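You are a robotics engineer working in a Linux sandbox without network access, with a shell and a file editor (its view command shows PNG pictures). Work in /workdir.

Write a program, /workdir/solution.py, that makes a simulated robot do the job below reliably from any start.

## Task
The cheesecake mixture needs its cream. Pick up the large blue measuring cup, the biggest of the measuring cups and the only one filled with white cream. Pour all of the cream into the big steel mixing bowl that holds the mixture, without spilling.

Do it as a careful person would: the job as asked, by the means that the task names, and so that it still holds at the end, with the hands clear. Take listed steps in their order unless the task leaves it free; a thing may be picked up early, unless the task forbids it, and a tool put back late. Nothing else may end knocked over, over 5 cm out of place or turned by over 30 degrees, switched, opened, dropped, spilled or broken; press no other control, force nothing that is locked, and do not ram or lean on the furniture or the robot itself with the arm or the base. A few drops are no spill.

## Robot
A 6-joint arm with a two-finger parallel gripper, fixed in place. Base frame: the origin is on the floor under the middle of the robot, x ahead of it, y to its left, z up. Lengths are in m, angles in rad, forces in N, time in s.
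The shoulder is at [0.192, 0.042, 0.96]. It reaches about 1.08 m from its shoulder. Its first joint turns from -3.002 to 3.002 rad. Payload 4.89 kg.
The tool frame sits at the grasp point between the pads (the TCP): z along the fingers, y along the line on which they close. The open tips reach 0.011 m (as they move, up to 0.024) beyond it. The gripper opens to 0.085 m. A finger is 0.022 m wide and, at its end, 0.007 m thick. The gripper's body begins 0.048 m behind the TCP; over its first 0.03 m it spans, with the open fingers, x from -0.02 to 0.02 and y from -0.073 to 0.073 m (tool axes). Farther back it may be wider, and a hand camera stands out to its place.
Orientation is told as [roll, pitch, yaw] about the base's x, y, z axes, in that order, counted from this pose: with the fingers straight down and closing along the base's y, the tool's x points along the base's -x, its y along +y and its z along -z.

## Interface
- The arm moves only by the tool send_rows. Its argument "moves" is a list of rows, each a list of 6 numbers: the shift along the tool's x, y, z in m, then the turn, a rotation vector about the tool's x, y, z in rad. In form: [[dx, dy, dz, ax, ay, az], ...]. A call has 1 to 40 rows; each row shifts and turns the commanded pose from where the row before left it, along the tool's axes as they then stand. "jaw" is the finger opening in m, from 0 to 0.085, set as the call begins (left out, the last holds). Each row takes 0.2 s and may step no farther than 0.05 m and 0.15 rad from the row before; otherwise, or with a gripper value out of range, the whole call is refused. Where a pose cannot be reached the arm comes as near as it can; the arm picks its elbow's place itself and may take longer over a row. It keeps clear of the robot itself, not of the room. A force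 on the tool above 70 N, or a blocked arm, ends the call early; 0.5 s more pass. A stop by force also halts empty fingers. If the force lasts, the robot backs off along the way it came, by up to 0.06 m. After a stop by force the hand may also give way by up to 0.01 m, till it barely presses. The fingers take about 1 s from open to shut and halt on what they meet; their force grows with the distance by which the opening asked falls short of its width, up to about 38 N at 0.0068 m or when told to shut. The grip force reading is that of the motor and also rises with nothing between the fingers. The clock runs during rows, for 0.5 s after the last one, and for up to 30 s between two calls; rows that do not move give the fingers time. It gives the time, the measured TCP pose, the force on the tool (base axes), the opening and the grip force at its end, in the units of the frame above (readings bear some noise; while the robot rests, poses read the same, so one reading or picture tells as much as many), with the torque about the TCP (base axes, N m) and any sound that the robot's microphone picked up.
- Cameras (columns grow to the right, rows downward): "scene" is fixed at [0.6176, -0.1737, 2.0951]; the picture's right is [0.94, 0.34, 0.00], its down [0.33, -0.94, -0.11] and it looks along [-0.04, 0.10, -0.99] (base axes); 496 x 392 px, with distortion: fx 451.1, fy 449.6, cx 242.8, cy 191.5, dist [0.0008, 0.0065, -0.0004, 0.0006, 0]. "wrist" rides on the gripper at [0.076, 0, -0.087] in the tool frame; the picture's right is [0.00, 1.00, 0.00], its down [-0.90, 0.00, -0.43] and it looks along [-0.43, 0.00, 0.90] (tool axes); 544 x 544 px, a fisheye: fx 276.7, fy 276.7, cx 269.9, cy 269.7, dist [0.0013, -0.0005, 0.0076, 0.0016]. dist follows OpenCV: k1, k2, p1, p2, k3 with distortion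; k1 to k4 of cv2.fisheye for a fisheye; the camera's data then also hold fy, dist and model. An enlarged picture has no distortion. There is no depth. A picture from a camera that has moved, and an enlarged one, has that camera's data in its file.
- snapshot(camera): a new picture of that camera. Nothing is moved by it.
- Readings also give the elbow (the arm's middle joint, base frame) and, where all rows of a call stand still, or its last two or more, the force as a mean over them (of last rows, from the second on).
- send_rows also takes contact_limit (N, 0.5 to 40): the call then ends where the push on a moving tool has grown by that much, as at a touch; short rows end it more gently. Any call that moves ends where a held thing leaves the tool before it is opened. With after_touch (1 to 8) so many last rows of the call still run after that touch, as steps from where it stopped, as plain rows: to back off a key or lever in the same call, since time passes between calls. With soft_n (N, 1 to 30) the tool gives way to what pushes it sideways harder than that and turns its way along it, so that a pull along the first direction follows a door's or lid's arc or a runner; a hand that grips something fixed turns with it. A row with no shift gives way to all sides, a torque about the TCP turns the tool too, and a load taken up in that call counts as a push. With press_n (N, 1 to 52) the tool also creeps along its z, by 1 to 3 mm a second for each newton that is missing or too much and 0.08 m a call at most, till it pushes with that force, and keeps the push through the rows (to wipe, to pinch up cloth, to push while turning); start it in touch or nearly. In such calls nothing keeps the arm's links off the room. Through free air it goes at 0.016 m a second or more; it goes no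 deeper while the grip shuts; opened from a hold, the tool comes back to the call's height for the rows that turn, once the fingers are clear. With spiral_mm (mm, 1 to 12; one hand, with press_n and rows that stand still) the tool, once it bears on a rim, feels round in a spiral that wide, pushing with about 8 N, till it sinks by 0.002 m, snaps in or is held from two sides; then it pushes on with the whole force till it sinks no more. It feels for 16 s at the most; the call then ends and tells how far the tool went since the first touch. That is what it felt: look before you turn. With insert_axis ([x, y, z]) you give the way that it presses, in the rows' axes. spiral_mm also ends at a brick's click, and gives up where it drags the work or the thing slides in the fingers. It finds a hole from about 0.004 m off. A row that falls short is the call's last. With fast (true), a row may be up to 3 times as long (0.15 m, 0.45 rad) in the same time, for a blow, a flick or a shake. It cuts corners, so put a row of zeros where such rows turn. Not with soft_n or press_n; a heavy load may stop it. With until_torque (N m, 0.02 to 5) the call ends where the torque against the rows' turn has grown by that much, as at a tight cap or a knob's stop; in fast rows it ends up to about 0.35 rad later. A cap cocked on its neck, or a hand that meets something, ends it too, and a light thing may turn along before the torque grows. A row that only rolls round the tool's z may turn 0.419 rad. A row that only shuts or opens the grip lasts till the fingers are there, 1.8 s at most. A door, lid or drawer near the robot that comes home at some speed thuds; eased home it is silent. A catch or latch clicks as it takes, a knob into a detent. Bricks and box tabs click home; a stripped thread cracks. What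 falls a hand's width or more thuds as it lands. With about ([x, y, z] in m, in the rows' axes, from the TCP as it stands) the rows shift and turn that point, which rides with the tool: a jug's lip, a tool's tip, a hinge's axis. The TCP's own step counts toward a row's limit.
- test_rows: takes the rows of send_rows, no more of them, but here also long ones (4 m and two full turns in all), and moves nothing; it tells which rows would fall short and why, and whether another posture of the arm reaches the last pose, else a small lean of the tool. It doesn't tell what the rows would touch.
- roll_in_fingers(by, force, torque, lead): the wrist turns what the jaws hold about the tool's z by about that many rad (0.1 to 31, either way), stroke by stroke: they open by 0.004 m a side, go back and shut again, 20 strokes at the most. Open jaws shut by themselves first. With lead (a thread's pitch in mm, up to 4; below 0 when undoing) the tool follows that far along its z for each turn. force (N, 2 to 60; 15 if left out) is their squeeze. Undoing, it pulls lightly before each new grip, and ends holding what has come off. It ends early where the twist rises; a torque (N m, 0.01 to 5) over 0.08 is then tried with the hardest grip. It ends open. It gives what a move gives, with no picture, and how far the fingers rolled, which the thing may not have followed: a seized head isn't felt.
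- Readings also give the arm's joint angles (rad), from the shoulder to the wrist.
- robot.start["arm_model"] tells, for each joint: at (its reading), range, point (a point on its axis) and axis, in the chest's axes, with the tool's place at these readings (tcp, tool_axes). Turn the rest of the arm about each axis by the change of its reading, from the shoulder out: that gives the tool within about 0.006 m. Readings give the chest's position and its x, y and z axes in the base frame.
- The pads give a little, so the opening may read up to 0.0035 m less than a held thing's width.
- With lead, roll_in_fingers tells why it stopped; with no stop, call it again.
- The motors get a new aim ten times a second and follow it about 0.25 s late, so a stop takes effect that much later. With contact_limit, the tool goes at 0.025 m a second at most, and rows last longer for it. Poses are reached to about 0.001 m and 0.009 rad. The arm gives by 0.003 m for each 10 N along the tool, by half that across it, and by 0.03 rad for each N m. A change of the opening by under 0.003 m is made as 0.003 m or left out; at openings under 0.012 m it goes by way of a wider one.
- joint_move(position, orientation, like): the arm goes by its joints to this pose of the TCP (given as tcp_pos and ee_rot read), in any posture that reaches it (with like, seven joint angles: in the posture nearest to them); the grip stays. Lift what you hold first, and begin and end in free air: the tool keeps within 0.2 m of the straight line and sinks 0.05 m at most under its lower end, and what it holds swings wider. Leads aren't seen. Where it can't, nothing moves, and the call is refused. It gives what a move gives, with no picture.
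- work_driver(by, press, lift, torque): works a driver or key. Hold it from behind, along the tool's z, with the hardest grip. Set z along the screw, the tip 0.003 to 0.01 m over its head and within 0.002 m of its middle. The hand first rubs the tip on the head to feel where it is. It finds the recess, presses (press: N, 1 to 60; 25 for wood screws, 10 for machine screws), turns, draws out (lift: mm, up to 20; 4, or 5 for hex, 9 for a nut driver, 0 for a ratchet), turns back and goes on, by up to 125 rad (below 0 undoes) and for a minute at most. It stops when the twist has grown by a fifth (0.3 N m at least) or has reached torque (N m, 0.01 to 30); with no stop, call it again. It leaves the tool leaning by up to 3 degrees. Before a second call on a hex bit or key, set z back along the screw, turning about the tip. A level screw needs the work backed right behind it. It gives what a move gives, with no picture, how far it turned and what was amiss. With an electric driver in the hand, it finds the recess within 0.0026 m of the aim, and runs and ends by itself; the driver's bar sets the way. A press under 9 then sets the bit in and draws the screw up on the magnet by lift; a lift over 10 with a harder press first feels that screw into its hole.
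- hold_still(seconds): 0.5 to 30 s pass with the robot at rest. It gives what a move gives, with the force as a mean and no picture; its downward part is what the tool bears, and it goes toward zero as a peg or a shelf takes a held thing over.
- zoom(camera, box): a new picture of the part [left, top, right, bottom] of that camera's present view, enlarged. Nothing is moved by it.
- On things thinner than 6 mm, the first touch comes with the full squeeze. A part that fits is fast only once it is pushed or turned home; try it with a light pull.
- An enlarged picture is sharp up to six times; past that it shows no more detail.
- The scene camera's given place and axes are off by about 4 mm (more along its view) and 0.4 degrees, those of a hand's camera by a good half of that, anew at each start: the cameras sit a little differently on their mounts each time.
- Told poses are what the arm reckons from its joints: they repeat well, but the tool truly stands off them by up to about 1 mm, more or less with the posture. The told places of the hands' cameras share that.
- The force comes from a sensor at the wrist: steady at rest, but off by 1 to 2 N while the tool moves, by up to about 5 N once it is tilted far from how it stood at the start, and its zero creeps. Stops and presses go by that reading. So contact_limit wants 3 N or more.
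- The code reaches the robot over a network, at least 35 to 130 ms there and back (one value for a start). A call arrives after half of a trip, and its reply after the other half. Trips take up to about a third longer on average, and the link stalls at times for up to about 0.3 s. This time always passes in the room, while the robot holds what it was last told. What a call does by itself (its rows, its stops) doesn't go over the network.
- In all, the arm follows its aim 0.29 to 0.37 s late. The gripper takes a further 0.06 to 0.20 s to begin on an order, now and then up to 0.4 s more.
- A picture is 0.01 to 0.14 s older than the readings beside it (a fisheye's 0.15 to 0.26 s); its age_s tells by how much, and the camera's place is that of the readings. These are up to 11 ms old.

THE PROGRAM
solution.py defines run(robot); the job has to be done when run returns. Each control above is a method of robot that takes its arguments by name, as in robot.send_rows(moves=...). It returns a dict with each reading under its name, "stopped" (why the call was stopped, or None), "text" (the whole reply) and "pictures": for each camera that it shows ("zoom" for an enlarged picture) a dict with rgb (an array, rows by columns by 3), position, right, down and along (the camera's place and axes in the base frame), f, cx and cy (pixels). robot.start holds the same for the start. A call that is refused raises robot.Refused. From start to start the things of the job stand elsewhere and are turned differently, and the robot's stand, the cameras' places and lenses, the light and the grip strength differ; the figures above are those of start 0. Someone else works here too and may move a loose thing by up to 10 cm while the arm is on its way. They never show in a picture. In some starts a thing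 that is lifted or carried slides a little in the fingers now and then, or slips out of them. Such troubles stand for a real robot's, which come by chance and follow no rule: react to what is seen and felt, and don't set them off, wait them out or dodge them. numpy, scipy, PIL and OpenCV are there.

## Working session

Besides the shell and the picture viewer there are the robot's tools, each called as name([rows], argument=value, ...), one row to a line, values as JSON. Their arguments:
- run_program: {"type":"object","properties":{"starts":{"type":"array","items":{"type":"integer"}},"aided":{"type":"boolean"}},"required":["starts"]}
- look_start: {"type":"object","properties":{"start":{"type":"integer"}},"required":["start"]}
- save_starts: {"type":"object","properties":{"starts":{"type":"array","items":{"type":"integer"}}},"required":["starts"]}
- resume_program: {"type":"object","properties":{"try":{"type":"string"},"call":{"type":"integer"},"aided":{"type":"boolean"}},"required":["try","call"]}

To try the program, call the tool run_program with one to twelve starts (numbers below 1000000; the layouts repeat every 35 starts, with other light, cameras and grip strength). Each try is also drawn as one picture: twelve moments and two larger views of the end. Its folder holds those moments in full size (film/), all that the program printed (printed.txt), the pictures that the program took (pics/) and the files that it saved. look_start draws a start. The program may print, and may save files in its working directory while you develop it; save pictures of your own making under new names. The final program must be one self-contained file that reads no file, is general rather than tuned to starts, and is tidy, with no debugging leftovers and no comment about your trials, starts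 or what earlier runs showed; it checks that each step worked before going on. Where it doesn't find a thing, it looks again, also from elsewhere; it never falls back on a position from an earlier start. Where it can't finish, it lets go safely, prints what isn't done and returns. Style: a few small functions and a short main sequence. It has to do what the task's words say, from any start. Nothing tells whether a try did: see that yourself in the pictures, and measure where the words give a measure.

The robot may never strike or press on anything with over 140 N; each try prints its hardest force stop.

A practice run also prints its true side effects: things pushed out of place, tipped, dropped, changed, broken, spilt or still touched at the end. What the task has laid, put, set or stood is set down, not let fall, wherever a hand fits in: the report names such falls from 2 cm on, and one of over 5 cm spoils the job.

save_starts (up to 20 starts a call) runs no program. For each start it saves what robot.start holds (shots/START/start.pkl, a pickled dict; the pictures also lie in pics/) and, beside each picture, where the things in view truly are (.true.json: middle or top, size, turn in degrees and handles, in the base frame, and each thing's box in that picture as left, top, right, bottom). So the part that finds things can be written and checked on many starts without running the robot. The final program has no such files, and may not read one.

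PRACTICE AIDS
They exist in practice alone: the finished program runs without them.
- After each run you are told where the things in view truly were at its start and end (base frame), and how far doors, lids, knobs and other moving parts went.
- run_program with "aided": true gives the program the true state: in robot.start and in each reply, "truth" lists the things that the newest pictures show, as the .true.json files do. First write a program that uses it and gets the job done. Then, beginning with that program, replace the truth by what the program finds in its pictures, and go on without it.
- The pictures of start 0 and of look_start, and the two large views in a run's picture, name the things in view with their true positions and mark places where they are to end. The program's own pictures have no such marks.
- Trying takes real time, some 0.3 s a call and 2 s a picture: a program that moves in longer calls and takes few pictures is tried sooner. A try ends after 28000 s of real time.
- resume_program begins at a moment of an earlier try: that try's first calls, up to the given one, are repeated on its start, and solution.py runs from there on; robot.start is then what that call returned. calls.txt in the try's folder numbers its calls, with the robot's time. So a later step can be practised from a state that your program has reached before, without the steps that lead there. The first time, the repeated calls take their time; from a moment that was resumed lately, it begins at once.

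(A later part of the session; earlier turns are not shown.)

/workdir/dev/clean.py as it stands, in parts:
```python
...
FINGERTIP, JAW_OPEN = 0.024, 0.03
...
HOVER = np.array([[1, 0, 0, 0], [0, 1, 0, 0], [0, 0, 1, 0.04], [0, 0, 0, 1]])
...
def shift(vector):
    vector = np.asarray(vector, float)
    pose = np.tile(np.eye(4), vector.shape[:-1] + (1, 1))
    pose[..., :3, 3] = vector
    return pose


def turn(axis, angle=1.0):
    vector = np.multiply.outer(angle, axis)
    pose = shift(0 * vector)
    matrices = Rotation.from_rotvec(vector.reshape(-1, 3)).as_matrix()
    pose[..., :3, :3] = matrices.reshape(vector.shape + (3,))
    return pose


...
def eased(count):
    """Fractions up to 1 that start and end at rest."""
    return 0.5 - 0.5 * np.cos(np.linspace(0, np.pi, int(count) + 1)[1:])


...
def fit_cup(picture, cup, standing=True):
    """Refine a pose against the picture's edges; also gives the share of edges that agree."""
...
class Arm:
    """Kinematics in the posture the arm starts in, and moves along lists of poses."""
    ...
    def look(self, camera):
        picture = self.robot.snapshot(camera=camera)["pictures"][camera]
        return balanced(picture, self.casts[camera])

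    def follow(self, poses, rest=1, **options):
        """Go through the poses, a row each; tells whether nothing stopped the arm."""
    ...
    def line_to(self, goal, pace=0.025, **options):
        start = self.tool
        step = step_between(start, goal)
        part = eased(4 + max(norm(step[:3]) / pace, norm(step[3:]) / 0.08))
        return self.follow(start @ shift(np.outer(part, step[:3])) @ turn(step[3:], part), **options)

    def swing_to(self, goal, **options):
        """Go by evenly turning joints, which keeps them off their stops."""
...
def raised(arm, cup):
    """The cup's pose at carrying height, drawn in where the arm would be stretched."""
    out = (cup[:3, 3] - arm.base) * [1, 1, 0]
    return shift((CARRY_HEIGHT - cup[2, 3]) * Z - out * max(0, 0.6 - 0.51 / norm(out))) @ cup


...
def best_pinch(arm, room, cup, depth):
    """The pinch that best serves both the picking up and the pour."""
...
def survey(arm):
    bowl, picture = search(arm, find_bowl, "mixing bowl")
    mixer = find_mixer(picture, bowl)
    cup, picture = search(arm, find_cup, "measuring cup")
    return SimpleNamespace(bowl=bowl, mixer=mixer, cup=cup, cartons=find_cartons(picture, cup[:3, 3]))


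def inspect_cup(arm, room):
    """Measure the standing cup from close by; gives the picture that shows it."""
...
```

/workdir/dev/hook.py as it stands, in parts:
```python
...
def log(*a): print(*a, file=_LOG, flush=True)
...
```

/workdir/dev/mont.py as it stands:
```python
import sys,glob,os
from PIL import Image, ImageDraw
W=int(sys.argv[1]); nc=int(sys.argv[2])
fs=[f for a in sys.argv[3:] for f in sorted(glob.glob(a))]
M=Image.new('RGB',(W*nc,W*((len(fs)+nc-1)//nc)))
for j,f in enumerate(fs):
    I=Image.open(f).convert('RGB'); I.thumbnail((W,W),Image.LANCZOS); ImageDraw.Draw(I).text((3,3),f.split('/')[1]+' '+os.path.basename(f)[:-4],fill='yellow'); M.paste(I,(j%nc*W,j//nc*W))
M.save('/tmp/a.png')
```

```bash
cd /workdir; for s in 3 8 22; do echo == $s; grep -v "find_\|scene" runs/009_start$s/log.txt | sed -n '2,6p;13,40p'; done; python3 dev/mont.py 330 4 runs/009_start{3,8,22}/pics/{005,015,017}_wrist.png 2>&1; ls runs/009_start3/pics runs/009_start3/film | tr '\n' ' '
```

```text
== 3
4 wrist ([0.847, -0.295, 0.928], 4.0, 0)
    fit_cup [ 0.8466 -0.295   0.9271] [-0.   0.   3.9] share 0.98
    holds_cream True
    freeboard 0.023000000000000013
    best_pinch around 70 lean -10 depth 0.0170
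    fit_cup [ 0.8465 -0.2952  0.9267] [ 0.  -0.   3.6] share 0.68
10 move 6 18.9 [0.8121, -0.254, 0.9609] [-0.9, -0.5, 0.7] 0.03 0.1 
11 wrist ([0.847, -0.295, 0.928], 4.0, 0)
    fit_cup [ 0.8469 -0.2955  0.9266] [ 0.  -0.   3.2] share 0.56
12 move 1 20.7 [0.8122, -0.254, 0.9612] [-0.6, -1.4, 0.7] 0.0048 38.8 
    pinch True
13 wrist ([0.848, -0.292, 0.928], 4.0, 0)
    fit_cup [ 0.8483 -0.2948  0.9254] [-0.5 -1.3  4.2] share 0.47
    seen_grip around 71 lean -8.4 side -4.5 tip -0.0122
14 move 11 23.8 [0.8117, -0.2538, 1.0035] [-0.8, -0.1, -2.1] 0.0048 38.2 
15 wrist ([0.847, -0.292, 0.969], 4.0, 2)
    fit_cup [ 0.8468 -0.2927  0.9671] [ 1.4 -0.1  3.1] share 0.47
    seen_grip around 71 lean -8.9 side -6.0 tip -0.0136
16 move 16 25.6 [0.8116, -0.2544, 1.0531] [-0.7, -0.7, 0.1] 0.0 31.8 {'stopped': 'stopped in row 6: the held thing left the tool; the commanded pose is now the measured one', 'stopped in row 6': 'the held thing left the tool; the commanded pose is now the measured one'}
== 8
4 wrist ([0.85, -0.154, 0.928], 61.0, 0)
    fit_cup [ 0.8461 -0.1545  0.93  ] [-0.   0.  60.5] share 0.94
    holds_cream True
    freeboard 0.022000000000000013
    best_pinch around -130 lean 20 depth 0.0160
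    fit_cup [ 0.8493 -0.1531  0.9315] [ 0.  -0.  61.3] share 0.91
10 move 6 25.6 [0.8344, -0.237, 0.9659] [-0.1, 0.9, -1.2] 0.0296 0.0 
11 wrist ([0.85, -0.154, 0.928], 61.0, 0)
    fit_cup [ 0.8491 -0.1532  0.9317] [ 0.  -0.  61.2] share 0.81
12 move 1 27.3 [0.8345, -0.2369, 0.9659] [0.1, 0.9, -1.1] 0.0036 35.8 
    pinch True
13 wrist ([0.844, -0.154, 0.928], 65.0, 0)
    fit_cup [ 0.8425 -0.1534  0.9311] [ 1.1 -0.6 65.8] share 0.80
    seen_grip around -136 lean 20.2 side -3.3 tip -0.0118
14 move 11 30.4 [0.8307, -0.2368, 1.0059] [-0.4, 0.8, -3.4] 0.0036 35.7 
15 wrist ([0.848, -0.156, 0.966], 60.0, 2)
    fit_cup [ 0.8472 -0.1548  0.9692] [-0.3  0.2 60.6] share 0.79
    seen_grip around -137 lean 20.1 side -3.9 tip -0.0116
16 move 16 32.8 [0.8296, -0.237, 1.1127] [0.1, 1.0, -1.3] 0.0 32.3 {'stopped': 'stopped in row 9: the held thing left the tool; the commanded pose is now the measured one', 'stopped in row 9': 'the held thing left the tool; the commanded pose is now the measured one'}
== 22
4 wrist ([0.835, -0.209, 0.928], -141.0, 0)
    fit_cup [ 0.8325 -0.2114  0.9249] [   0.     0.  -141.3] share 0.88
    holds_cream False
    freeboard 0.021500000000000012
    best_pinch around 68 lean -30 depth 0.0155
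    fit_cup [ 0.8344 -0.2112  0.9241] [   0.    -0.  -141.6] share 0.85
10 move 6 21.6 [0.8728, -0.2289, 0.9607] [-0.9, -1.5, 2.6] 0.0296 0.2 
11 wrist ([0.835, -0.209, 0.928], -141.0, 0)
    fit_cup [ 0.8351 -0.2107  0.9246] [   0.    -0.  -141.8] share 0.76
12 move 1 23.3 [0.8728, -0.229, 0.9607] [-1.0, -2.2, 2.7] 0.0062 37.8 
    pinch True
13 wrist ([0.835, -0.217, 0.928], -135.0, 1)
    fit_cup [ 0.8288 -0.2119  0.9254] [   0.1   -0.3 -147.3] share 0.50
    seen_grip around 76 lean -30.1 side 4.7 tip -0.0108
14 move 11 26.4 [0.8784, -0.2239, 1.0003] [-1.2, -1.7, 0.2] 0.0062 37.4 
15 wrist ([0.84, -0.216, 0.967], -129.0, 1)
    fit_cup [ 0.831  -0.2097  0.9635] [   0.2    0.4 -144.4] share 0.46
    seen_grip around 81 lean -29.7 side 4.5 tip -0.0098
16 move 17 29.1 [0.8801, -0.2241, 1.1184] [-1.1, -1.0, 1.9] 0.0 30.5 {'stopped': 'stopped in row 10: the held thing left the tool; the commanded pose is now the measured one', 'stopped in row 10': 'the held thing left the tool; the commanded pose is now the measured one'}
runs/009_start3/film: 00_0s.png 01_0s.png 02_0s.png 03_1s.png 04_7s.png 05_7s.png 06_14s.png 07_14s.png 08_19s.png 09_24s.png 10_24s.png 11_26s.png  runs/009_start3/pics: 000_scene.json 000_scene.png 000_wrist.json 000_wrist.png 001_scene.json 001_scene.png 002_scene.json 002_scene.png 005_wrist.json 005_wrist.png 009_wrist.json 009_wrist.png 011_wrist.json 011_wrist.png 014_wrist.json 014_wrist.png 016_wrist.json 016_wrist.png 018_wrist.json 018_wrist.png 
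```

```bash
cd /workdir; python3 dev/mont.py 400 4 runs/009_start{3,8,22}/pics/{005,014,016,018}_wrist.png; for s in 0 5 25; do echo == $s; grep  "seen_grip\|best_pinch\|freeb\|holds\|find_bowl" runs/009_start$s/log.txt; grep "move" runs/009_start$s/log.txt | awk '{printf "%s/%s ", $11,$12}'; done
```

```text
== 0
    find_bowl [0.821  0.1571 1.042 ]
    holds_cream True
    freeboard 0.028000000000000018
    best_pinch around 128 lean -20 depth 0.0220
    seen_grip around 127 lean -19.0 side -4.7 tip -0.0154
    seen_grip around 127 lean -18.3 side -5.1 tip -0.0157
    seen_grip around 118 lean -16.6 side -7.1 tip -0.0157
    seen_grip around 118 lean -16.6 side -7.1 tip -0.0157
    find_bowl [0.819  0.1581 1.042 ]
    seen_grip around 118 lean -16.6 side -7.1 tip -0.0157
    seen_grip around 121 lean -12.8 side -3.9 tip -0.0148
    seen_grip around 121 lean -12.5 side -3.6 tip -0.0142
    holds_cream False
0.0853/0.1 0.0304/0.0 0.0304/0.1 0.0304/0.0 0.0304/0.0 0.0052/36.2 0.0052/35.7 0.0044/34.9 0.0036/34.4 0.0036/34.2 0.0036/33.2 0.0036/33.4 0.0036/33.6 0.0036/33.7 0.0036/33.8 0.0036/34.0 0.0036/34.1 0.0036/33.6 0.03/0.1 0.03/0.1 0.03/0.1 0.0848/0.1 == 5
    find_bowl [0.821  0.2021 1.042 ]
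    holds_cream True
    freeboard 0.022500000000000013
    best_pinch around 130 lean -20 depth 0.0165
    seen_grip around 129 lean -18.6 side -4.3 tip -0.0102
    seen_grip around 129 lean -18.4 side -6.0 tip -0.0099
    seen_grip around 129 lean -18.1 side -6.5 tip -0.0106
    seen_grip around 130 lean -18.0 side -6.1 tip -0.0100
    find_bowl [0.819  0.2001 1.042 ]
    seen_grip around 130 lean -17.9 side -5.9 tip -0.0099
    seen_grip around 129 lean -17.9 side -6.3 tip -0.0100
    seen_grip around 130 lean -18.2 side -6.3 tip -0.0097
    holds_cream False
0.0852/0.0 0.0304/0.1 0.03/0.1 0.03/0.2 0.03/0.0 0.0048/17.5 0.0048/17.5 0.0048/18.0 0.0048/17.4 0.0048/17.2 0.0044/17.3 0.0044/17.4 0.0044/16.8 0.0044/17.2 0.0044/16.8 0.0044/16.8 0.0044/16.4 0.0044/16.8 0.03/0.2 0.03/0.0 0.03/0.0 0.0852/0.1 == 25
    find_bowl [0.8149 0.208  1.042 ]
    holds_cream True
    freeboard 0.02100000000000001
    best_pinch around 84 lean -40 depth 0.0150
    seen_grip around 85 lean -38.7 side -4.4 tip -0.0063
    seen_grip around 85 lean -39.4 side -5.2 tip -0.0077
    seen_grip around 85 lean -39.4 side -5.2 tip -0.0077
    seen_grip around 85 lean -39.4 side -5.2 tip -0.0077
    find_bowl [0.8159 0.206  1.042 ]
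    seen_grip around 85 lean -39.4 side -5.2 tip -0.0077
    seen_grip around 83 lean -39.8 side -5.8 tip 0.0041
    seen_grip around 84 lean -41.9 side -7.5 tip 0.0057
    holds_cream False
0.0852/0.1 0.0303/0.0 0.0303/0.0 0.0303/0.0 0.0303/0.0 0.0048/29.4 0.0048/29.3 0.0048/29.3 0.0048/29.2 0.0048/29.6 0.0039/29.3 0.0033/26.8 0.0033/27.6 0.0033/27.1 0.0027/26.6 0.0027/26.9 0.0027/27.0 0.0027/26.7 0.03/0.1 0.03/0.2 0.03/0.0 0.0852/0.2 
```

View /tmp/a.png

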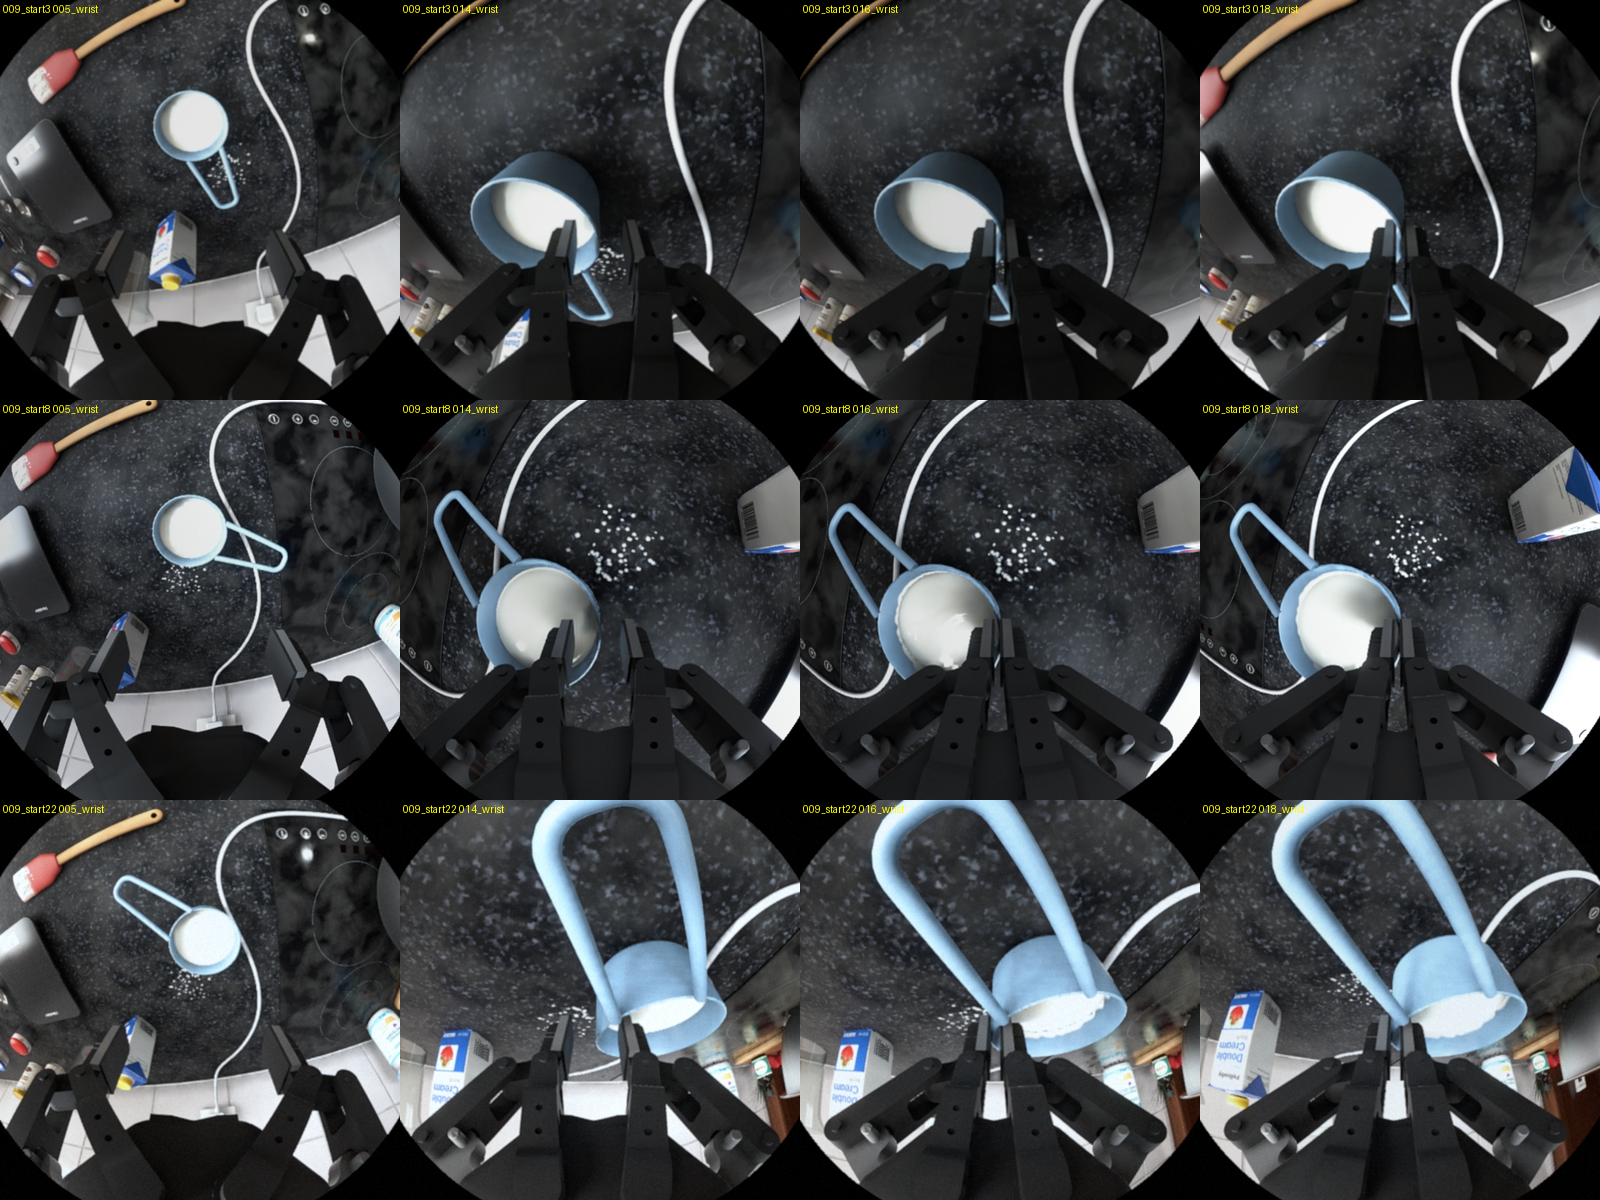

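```bash
cd /workdir; cat > dev/exp1.py <<'EOF'


def run(robot):
    arm = Arm(robot); home = arm.tool
    room = survey(arm)
    inspect_cup(arm, room)
    grip0 = best_pinch(arm, room, room.cup, 0.016)
    arm.swing_to(raised(arm, room.cup) @ grip0, jaw=JAW_OPEN)
    arm.line_to(HOVER @ room.cup @ grip0)
    for jaw in (0.0045, 0.0035, 0.0025, 0.001, 0.0):
        log('### jaw', jaw)
        cup = fit_cup(arm.look('wrist'), room.cup)[0]; cup[2,3]=0.953; room.cup=cup
        arm.line_to(cup @ grip0)
        arm.follow([], jaw=jaw); arm.follow([], rest=3)
        arm.line_to(shift(0.012 * Z) @ cup @ grip0, pace=0.004)
        for k in range(4):
            a = eased(22) * 2 * np.pi
            arm.follow(shift(np.c_[0.03 * (np.cos(a) - 1), 0.02 * np.sin(a), 0.012 + 0 * a]) @ cup @ turn(Z, 0.15 * np.sin(a)) @ grip0)
            if k % 2: arm.look('wrist')
        arm.line_to(cup @ grip0, pace=0.004)
        arm.follow([], jaw=JAW_OPEN)
        arm.line_to(HOVER @ cup @ grip0)
    arm.line_to(raised(arm, arm.tool)); arm.swing_to(home)
EOF
cat dev/clean.py dev/exp1.py dev/hook.py > solution.py
cat > dev/widths.py <<'EOF'
import sys,re
for d in sys.argv[1:]:
    print('\n==',d,end=' ')
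    for l in open(d+'/log.txt'):
        if l.startswith('###'): print('\n'+l.strip(),end=': ')
        elif ' move ' in l:
            w=l.split()
            if float(w[10])<0.02: print('%.1f/%.0f'%(float(w[10])*1e3,float(w[11])),end=' ')
            if 'stopped' in l: print('STOP',w[13:22],end=' ')
        elif ' wrist (' in l: print('<%s>'%l.split('],')[1].strip()[:-1].replace('.0','').replace(' ',''),end=' ')
EOF
```

```text
(no output)
```

run_program(starts=[3,8], aided=true)

```text
start 3: the program ran to its end; ended at 203 s after 78 calls; force stops 0; side effects: something was spilt; picture: runs/010_start3/film.png
truly, at the start (base frame, m): measuring cup middle [0.847, -0.295, 0.928], turned 4.0 degrees; steel mixing bowl middle [0.773, 0.154, 0.973], turned -90.0 degrees
truly, at the end (base frame, m): measuring cup middle [0.894, -0.264, 0.928], turned 19.0 degrees; steel mixing bowl middle [0.773, 0.154, 0.973], turned -90.0 degrees
truly, parts that move: hob power key slides from 0 (shut) to 2 (open) mm: -0 at the start, -0 to -0 on the way, -0 at the end; hob plus key slides from 0 (shut) to 2 (open) mm: -0 at the start, -0 to -0 on the way, -0 at the end; hob minus key slides from 0 (shut) to 2 (open) mm: -0 at the start, -0 to -0 on the way, -0 at the end; back right ring key slides from 0 (shut) to 2 (open) mm: -0 at the start, -0 to -0 on the way, -0 at the end; front right ring key slides from 0 (shut) to 2 (open) mm: -0 at the start, -0 to -0 on the way, -0 at the end; back left ring key slides from 0 (shut) to 2 (open) mm: -0 at the start, -0 to -0 on the way, -0 at the end; kitchen scale tare button slides from 0 (shut) to 2 (open) mm: -0 at the start, -0 to -0 on the way, -0 at the end; front left ring key slides from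 0 (shut) to 2 (open) mm: -0 at the start, -0 to -0 on the way, -0 at the end

start 8: the program ran to its end; ended at 201 s after 78 calls; force stops 0; side effects: none; picture: runs/010_start8/film.png
truly, at the start (base frame, m): measuring cup middle [0.85, -0.154, 0.928], turned 61.0 degrees; steel mixing bowl middle [0.772, 0.204, 0.973], turned -90.0 degrees
truly, at the end (base frame, m): measuring cup middle [0.862, -0.181, 0.928], turned 16.0 degrees; steel mixing bowl middle [0.772, 0.204, 0.973], turned -90.0 degrees
truly, parts that move: hob power key slides from 0 (shut) to 2 (open) mm: -0 at the start, -0 to -0 on the way, -0 at the end; hob plus key slides from 0 (shut) to 2 (open) mm: -0 at the start, -0 to -0 on the way, -0 at the end; hob minus key slides from 0 (shut) to 2 (open) mm: -0 at the start, -0 to -0 on the way, -0 at the end; back right ring key slides from 0 (shut) to 2 (open) mm: -0 at the start, -0 to -0 on the way, -0 at the end; front right ring key slides from 0 (shut) to 2 (open) mm: -0 at the start, -0 to -0 on the way, -0 at the end; back left ring key slides from 0 (shut) to 2 (open) mm: -0 at the start, -0 to -0 on the way, -0 at the end; front left ring key slides from 0 (shut) to 2 (open) mm: -0 at the start, -0 to -0 on the way, -0 at the end; top baking drawer slides from 0 (shut) to 380 (open) mm: 0 at the start, 0 to 0 on the way, 0 at the end
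```

```bash
cd /workdir; python3 dev/widths.py runs/010*
```

```text
== runs/010_start3 <4,0> 
### jaw 0.0045: <4,0> 4.8/5 4.8/6 5.2/5 5.2/5 5.2/5 <3,8> 5.2/6 5.2/5 <2,9> 4.8/5 
### jaw 0.0035: <4,0> 4.8/38 4.8/39 3.6/0 STOP ["'stopped", 'in', 'row', '7:', 'the', 'held', 'thing', 'left', 'the'] 3.6/0 3.6/0 <16,0> 3.6/0 3.6/0 <14,0> 3.6/0 
### jaw 0.0025: <15,0> 1.2/0 1.6/0 1.6/0 1.6/0 1.6/0 <19,0> 1.6/0 1.6/0 <19,0> 1.6/0 
### jaw 0.001: <19,0> 0.0/33 0.0/33 0.0/33 0.0/33 0.0/33 <19,0> 0.0/33 0.0/33 <19,0> 0.0/32 
### jaw 0.0: <19,0> 0.0/32 0.0/33 0.0/33 0.0/33 0.0/33 <19,0> 0.0/33 0.0/33 <19,0> 0.0/34 
== runs/010_start8 <61,0> 
### jaw 0.0045: <61,0> 5.2/0 5.2/0 5.2/0 5.2/0 2.8/34 <27,0> 2.8/34 2.8/34 <25,0> 2.8/35 
### jaw 0.0035: <25,0> 4.8/37 4.8/38 4.8/37 4.8/37 4.8/38 <24,1> 4.8/37 4.0/37 <22,5> 4.0/37 
### jaw 0.0025: <23,0> 3.6/36 3.6/36 3.6/36 3.6/35 3.2/36 <20,7> 3.2/36 3.2/36 <20,7> 3.2/36 
### jaw 0.001: <23,0> 5.2/38 5.2/38 5.2/38 4.4/36 4.4/37 <18,3> 4.4/37 4.4/37 <17,4> 4.0/36 
### jaw 0.0: <18,0> 3.6/36 3.6/36 3.6/36 3.6/36 3.6/36 <14,1> 3.6/36 3.2/36 <15,5> 3.2/36 
```

```bash
cd /workdir; cat dev/build.sh; cat dev/p1_head.py; cat dev/p3_arm.py
```

```text
cd /workdir; cat dev/p1_head.py dev/p2_vision.py dev/p3_arm.py dev/p4_plan.py dev/p5_main.py > dev/clean.py
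cp dev/clean.py solution.py
[ "$1" = clean ] || cat dev/hook.py >> solution.py
"""Pour the cream from the blue measuring cup into the steel mixing bowl.

The cup is wider than the jaws and its loop handle tapers, so it is pinched by its wall,
above the cream.  Poses are 4x4 matrices in the base frame.  A cup's frame sits in the
middle of its rim, with x along the handle and z up.
"""
import itertools
from types import SimpleNamespace

import cv2
import numpy as np
from numpy.linalg import inv, norm
from scipy import ndimage
from scipy.spatial.transform import Rotation

X, Y, Z = np.eye(3)
DOWN = np.diag([-1.0, 1.0, -1.0, 1.0])
WORKTOP = 0.90
CUP_RADIUS, CUP_HEIGHT, CUP_FLARE, ROD_RADIUS = 0.045, 0.053, np.radians(4.5), 0.0035
CUP_PROFILE = [(0.045, 0.0), (0.0412, -0.046), (0.037, -0.053)]
HANDLE_HALF = [(0.042, 0.0222), (0.118, 0.0148), (0.126, 0.0115), (0.1295, 0.005)]
BOWL_RADIUS, BOWL_HEIGHT = 0.1425, 0.142
CARTON_HEIGHT = 0.135
MIXER_BALLS = [(0.08, -0.03, 0.07), (0.11, -0.025, 0.07), (0.15, -0.015, 0.07),
               (0.2, 0.008, 0.07), (0.245, 0.008, 0.07), (0.29, 0.008, 0.07)]
HAND_BALLS = np.array([
    (0, 0, 0, 0.022), (0, 0.03, -0.045, 0.026), (0, -0.03, -0.045, 0.026),
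    (0, 0.048, -0.08, 0.024), (0, -0.048, -0.08, 0.024), (0, 0, -0.11, 0.043),
    (0, 0, -0.16, 0.046), (0, 0, -0.21, 0.046), (0, 0, -0.26, 0.055),
    (-0.05, 0, -0.12, 0.025), (0.082, 0, -0.1, 0.032)])
FINGERTIP, JAW_OPEN = 0.024, 0.03
CARRY_HEIGHT = WORKTOP + 0.26
HOVER = np.array([[1, 0, 0, 0], [0, 1, 0, 0], [0, 0, 1, 0.04], [0, 0, 0, 1]])
TILTS = np.radians(np.linspace(0, 112, 11))


class Unfinished(Exception):
    """A step could not be done."""


# ---------------------------------------------------------------- geometry

def shift(vector):
    vector = np.asarray(vector, float)
    pose = np.tile(np.eye(4), vector.shape[:-1] + (1, 1))
    pose[..., :3, 3] = vector
    return pose


def turn(axis, angle=1.0):
    vector = np.multiply.outer(angle, axis)
    pose = shift(0 * vector)
    matrices = Rotation.from_rotvec(vector.reshape(-1, 3)).as_matrix()
    pose[..., :3, :3] = matrices.reshape(vector.shape + (3,))
    return pose


def apply(pose, points):
    return points @ np.swapaxes(pose[..., :3, :3], -1, -2) + pose[..., None, :3, 3]


def step_between(a, b):
    """Shift and rotation vector that lead from pose a to pose b, in the axes of a."""
    step = inv(a) @ b
    return np.r_[step[:3, 3], Rotation.from_matrix(step[:3, :3]).as_rotvec()]


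def bearing(vector):
    return np.arctan2(vector[..., 1], vector[..., 0])


def wrap(angle):
    return (angle + np.pi) % (2 * np.pi) - np.pi


def circle(radius, z=0.0, count=72):
    angle = np.linspace(0, 2 * np.pi, count, endpoint=False)
    return np.c_[radius * np.cos(angle), radius * np.sin(angle), np.full(count, z)]


def resample(line, count):
    along = np.r_[0, np.cumsum(norm(np.diff(line, axis=0), axis=1))]
    at = np.linspace(0, along[-1], count)
    return np.stack([np.interp(at, along, column) for column in line.T], -1)


def handle_line(count=40):
    """Evenly spaced points on the centre line of the handle's loop."""
    half = np.array([(x, y, -0.0015) for x, y in HANDLE_HALF])
    return resample(np.vstack([half, half[::-1] * [1, -1, 1]]), count)


def eased(count):
    """Fractions up to 1 that start and end at rest."""
    return 0.5 - 0.5 * np.cos(np.linspace(0, np.pi, int(count) + 1)[1:])


def is_near(a, b, distance, angle):
    step = step_between(a, b)
    return norm(step[:3]) < distance and norm(step[3:]) < angle


# ---------------------------------------------------------------- the arm

class Arm:
    """Kinematics in the posture the arm starts in, and moves along lists of poses."""

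    def __init__(self, robot):
        self.robot, self.state = robot, robot.start
        model = robot.start["arm_model"]
        point, axis = np.array(model["point"]), np.array(model["axis"])
        self.base = point[0] + robot.start["chest position"]
        self.upper = norm(np.cross(point[3] - point[1], axis[1]))
        self.fore = norm(np.cross(point[4] - point[3], axis[1]))
        self.side = (point[5] - point[0]) @ axis[1]
        self.wrist = abs((point[6] - point[5]) @ axis[5])
        self.hand = (model["tcp"] - point[5]) @ axis[6]
        self.limits = np.delete(model["range"], 2, axis=0).T
        self.casts = {camera: colour_cast(picture["rgb"])
                      for camera, picture in robot.start["pictures"].items()}

    @property
    def tool(self):
        rotation = Rotation.from_euler("xyz", self.state["ee_rot"]).as_rotvec()
        return shift(self.state["tcp_pos"]) @ turn(rotation) @ DOWN

    def joints_for(self, tool):
        """Joint angles for tool poses; the elbow comes out straight where they are too far."""
        fingers = tool[..., :3, 2]
        centre = tool[..., :3, 3] - self.hand * fingers - self.base
        out = np.sqrt(np.maximum(np.sum(centre[..., :2] ** 2, -1) - self.side ** 2, 0))
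        pan = bearing(centre) - np.arctan2(self.side, out)
        fingers = (turn(Z, -pan) @ tool)[..., :3, 2]
        pitch = np.arctan2(-fingers[..., 0], -fingers[..., 2])
        sweep = np.arccos(np.clip(fingers[..., 1], -1, 1))
        out, up = out - self.wrist * np.cos(pitch), centre[..., 2] + self.wrist * np.sin(pitch)
        bend = (out ** 2 + up ** 2 - self.upper ** 2 - self.fore ** 2) / (2 * self.upper * self.fore)
        elbow = np.arccos(np.clip(bend, -1, 1))
        lift = np.arctan2(out, up) - np.angle(self.upper + self.fore * np.exp(1j * elbow))
        flange = turn(Z, pan) @ turn(Y, pitch) @ turn(X, np.pi / 2 - sweep) @ DOWN
        roll = bearing((inv(flange) @ tool)[..., :3, 0])
        return np.stack([pan, lift, elbow, lift + elbow - pitch, sweep, roll], -1)

    def frames_at(self, joints):
        """Frames of the elbow, of the forearm's end and of the tool."""
        pan, lift, elbow, nod, sweep, roll = np.moveaxis(joints, -1, 0)
        middle = shift(self.base) @ turn(Z, pan) @ turn(Y, lift) @ shift(self.upper * Z)
        end = middle @ turn(Y, elbow) @ shift(self.fore * Z) @ turn(Y, -nod)
        flange = end @ shift([self.wrist, self.side, 0]) @ turn(X, np.pi / 2 - sweep)
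        return middle, end, flange @ DOWN @ turn(Z, roll) @ shift(self.hand * Z)

    def shape_at(self, tool):
        """Centres and radii of balls that enclose the hand, the forearm and the wrist."""
        middle, end, _ = self.frames_at(self.joints_for(tool))
        forearm = np.linspace(middle[..., :3, 3], end[..., :3, 3], 7, axis=-2)
        parts = [apply(tool, HAND_BALLS[:, :3]), forearm, apply(end, self.side * Y[None])]
        return np.concatenate(parts, -2), np.r_[HAND_BALLS[:, 3], 0.07, [0.045] * 5, 0.05, 0.05]

    def slack(self, tool):
        """Room (rad) that poses leave to joint stops, singular postures and the arm itself."""
        joints = self.joints_for(tool)
        stops = np.minimum(joints - self.limits[0], self.limits[1] - joints).min(-1)
        singular = np.minimum(joints[..., 2] - 0.2, 1.2 - abs(joints[..., 4] - np.pi / 2))
        centres, radii = self.shape_at(tool)
        n = len(HAND_BALLS)
        gaps = norm(centres[..., :n, None, :] - centres[..., None, n:-1, :], axis=-1)
        own = (gaps - radii[:n, None] - radii[n:-1]).min((-1, -2))
        return np.minimum(np.minimum(stops, singular), 15 * (own - 0.005))

    def look(self, camera):
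        picture = self.robot.snapshot(camera=camera)["pictures"][camera]
        return balanced(picture, self.casts[camera])

    def follow(self, poses, rest=1, **options):
        """Go through the poses, a row each; tells whether nothing stopped the arm."""
        rows = [step_between(a, b).tolist() for a, b in zip([self.tool, *poses], poses)]
        rows += [[0.0] * 6] * rest
        for first in range(0, len(rows), 40):
            self.state = self.robot.send_rows(moves=rows[first:first + 40], **options)
            if self.state["stopped"]:
                return False
        return not len(poses) or is_near(self.tool, poses[-1], 0.006, 0.05)

    def line_to(self, goal, pace=0.025, **options):
        start = self.tool
        step = step_between(start, goal)
        part = eased(4 + max(norm(step[:3]) / pace, norm(step[3:]) / 0.08))
        return self.follow(start @ shift(np.outer(part, step[:3])) @ turn(step[3:], part), **options)

    def swing_to(self, goal, **options):
        """Go by evenly turning joints, which keeps them off their stops."""
        start, end = self.joints_for(np.array([self.tool, goal]))
        for count in itertools.count(6, 2):
            poses = self.frames_at(start + np.outer(eased(count), end - start))[2]
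            if all(is_near(a, b, 0.045, 0.14) for a, b in zip(poses, poses[1:])):
                return self.follow(poses, **options)
```

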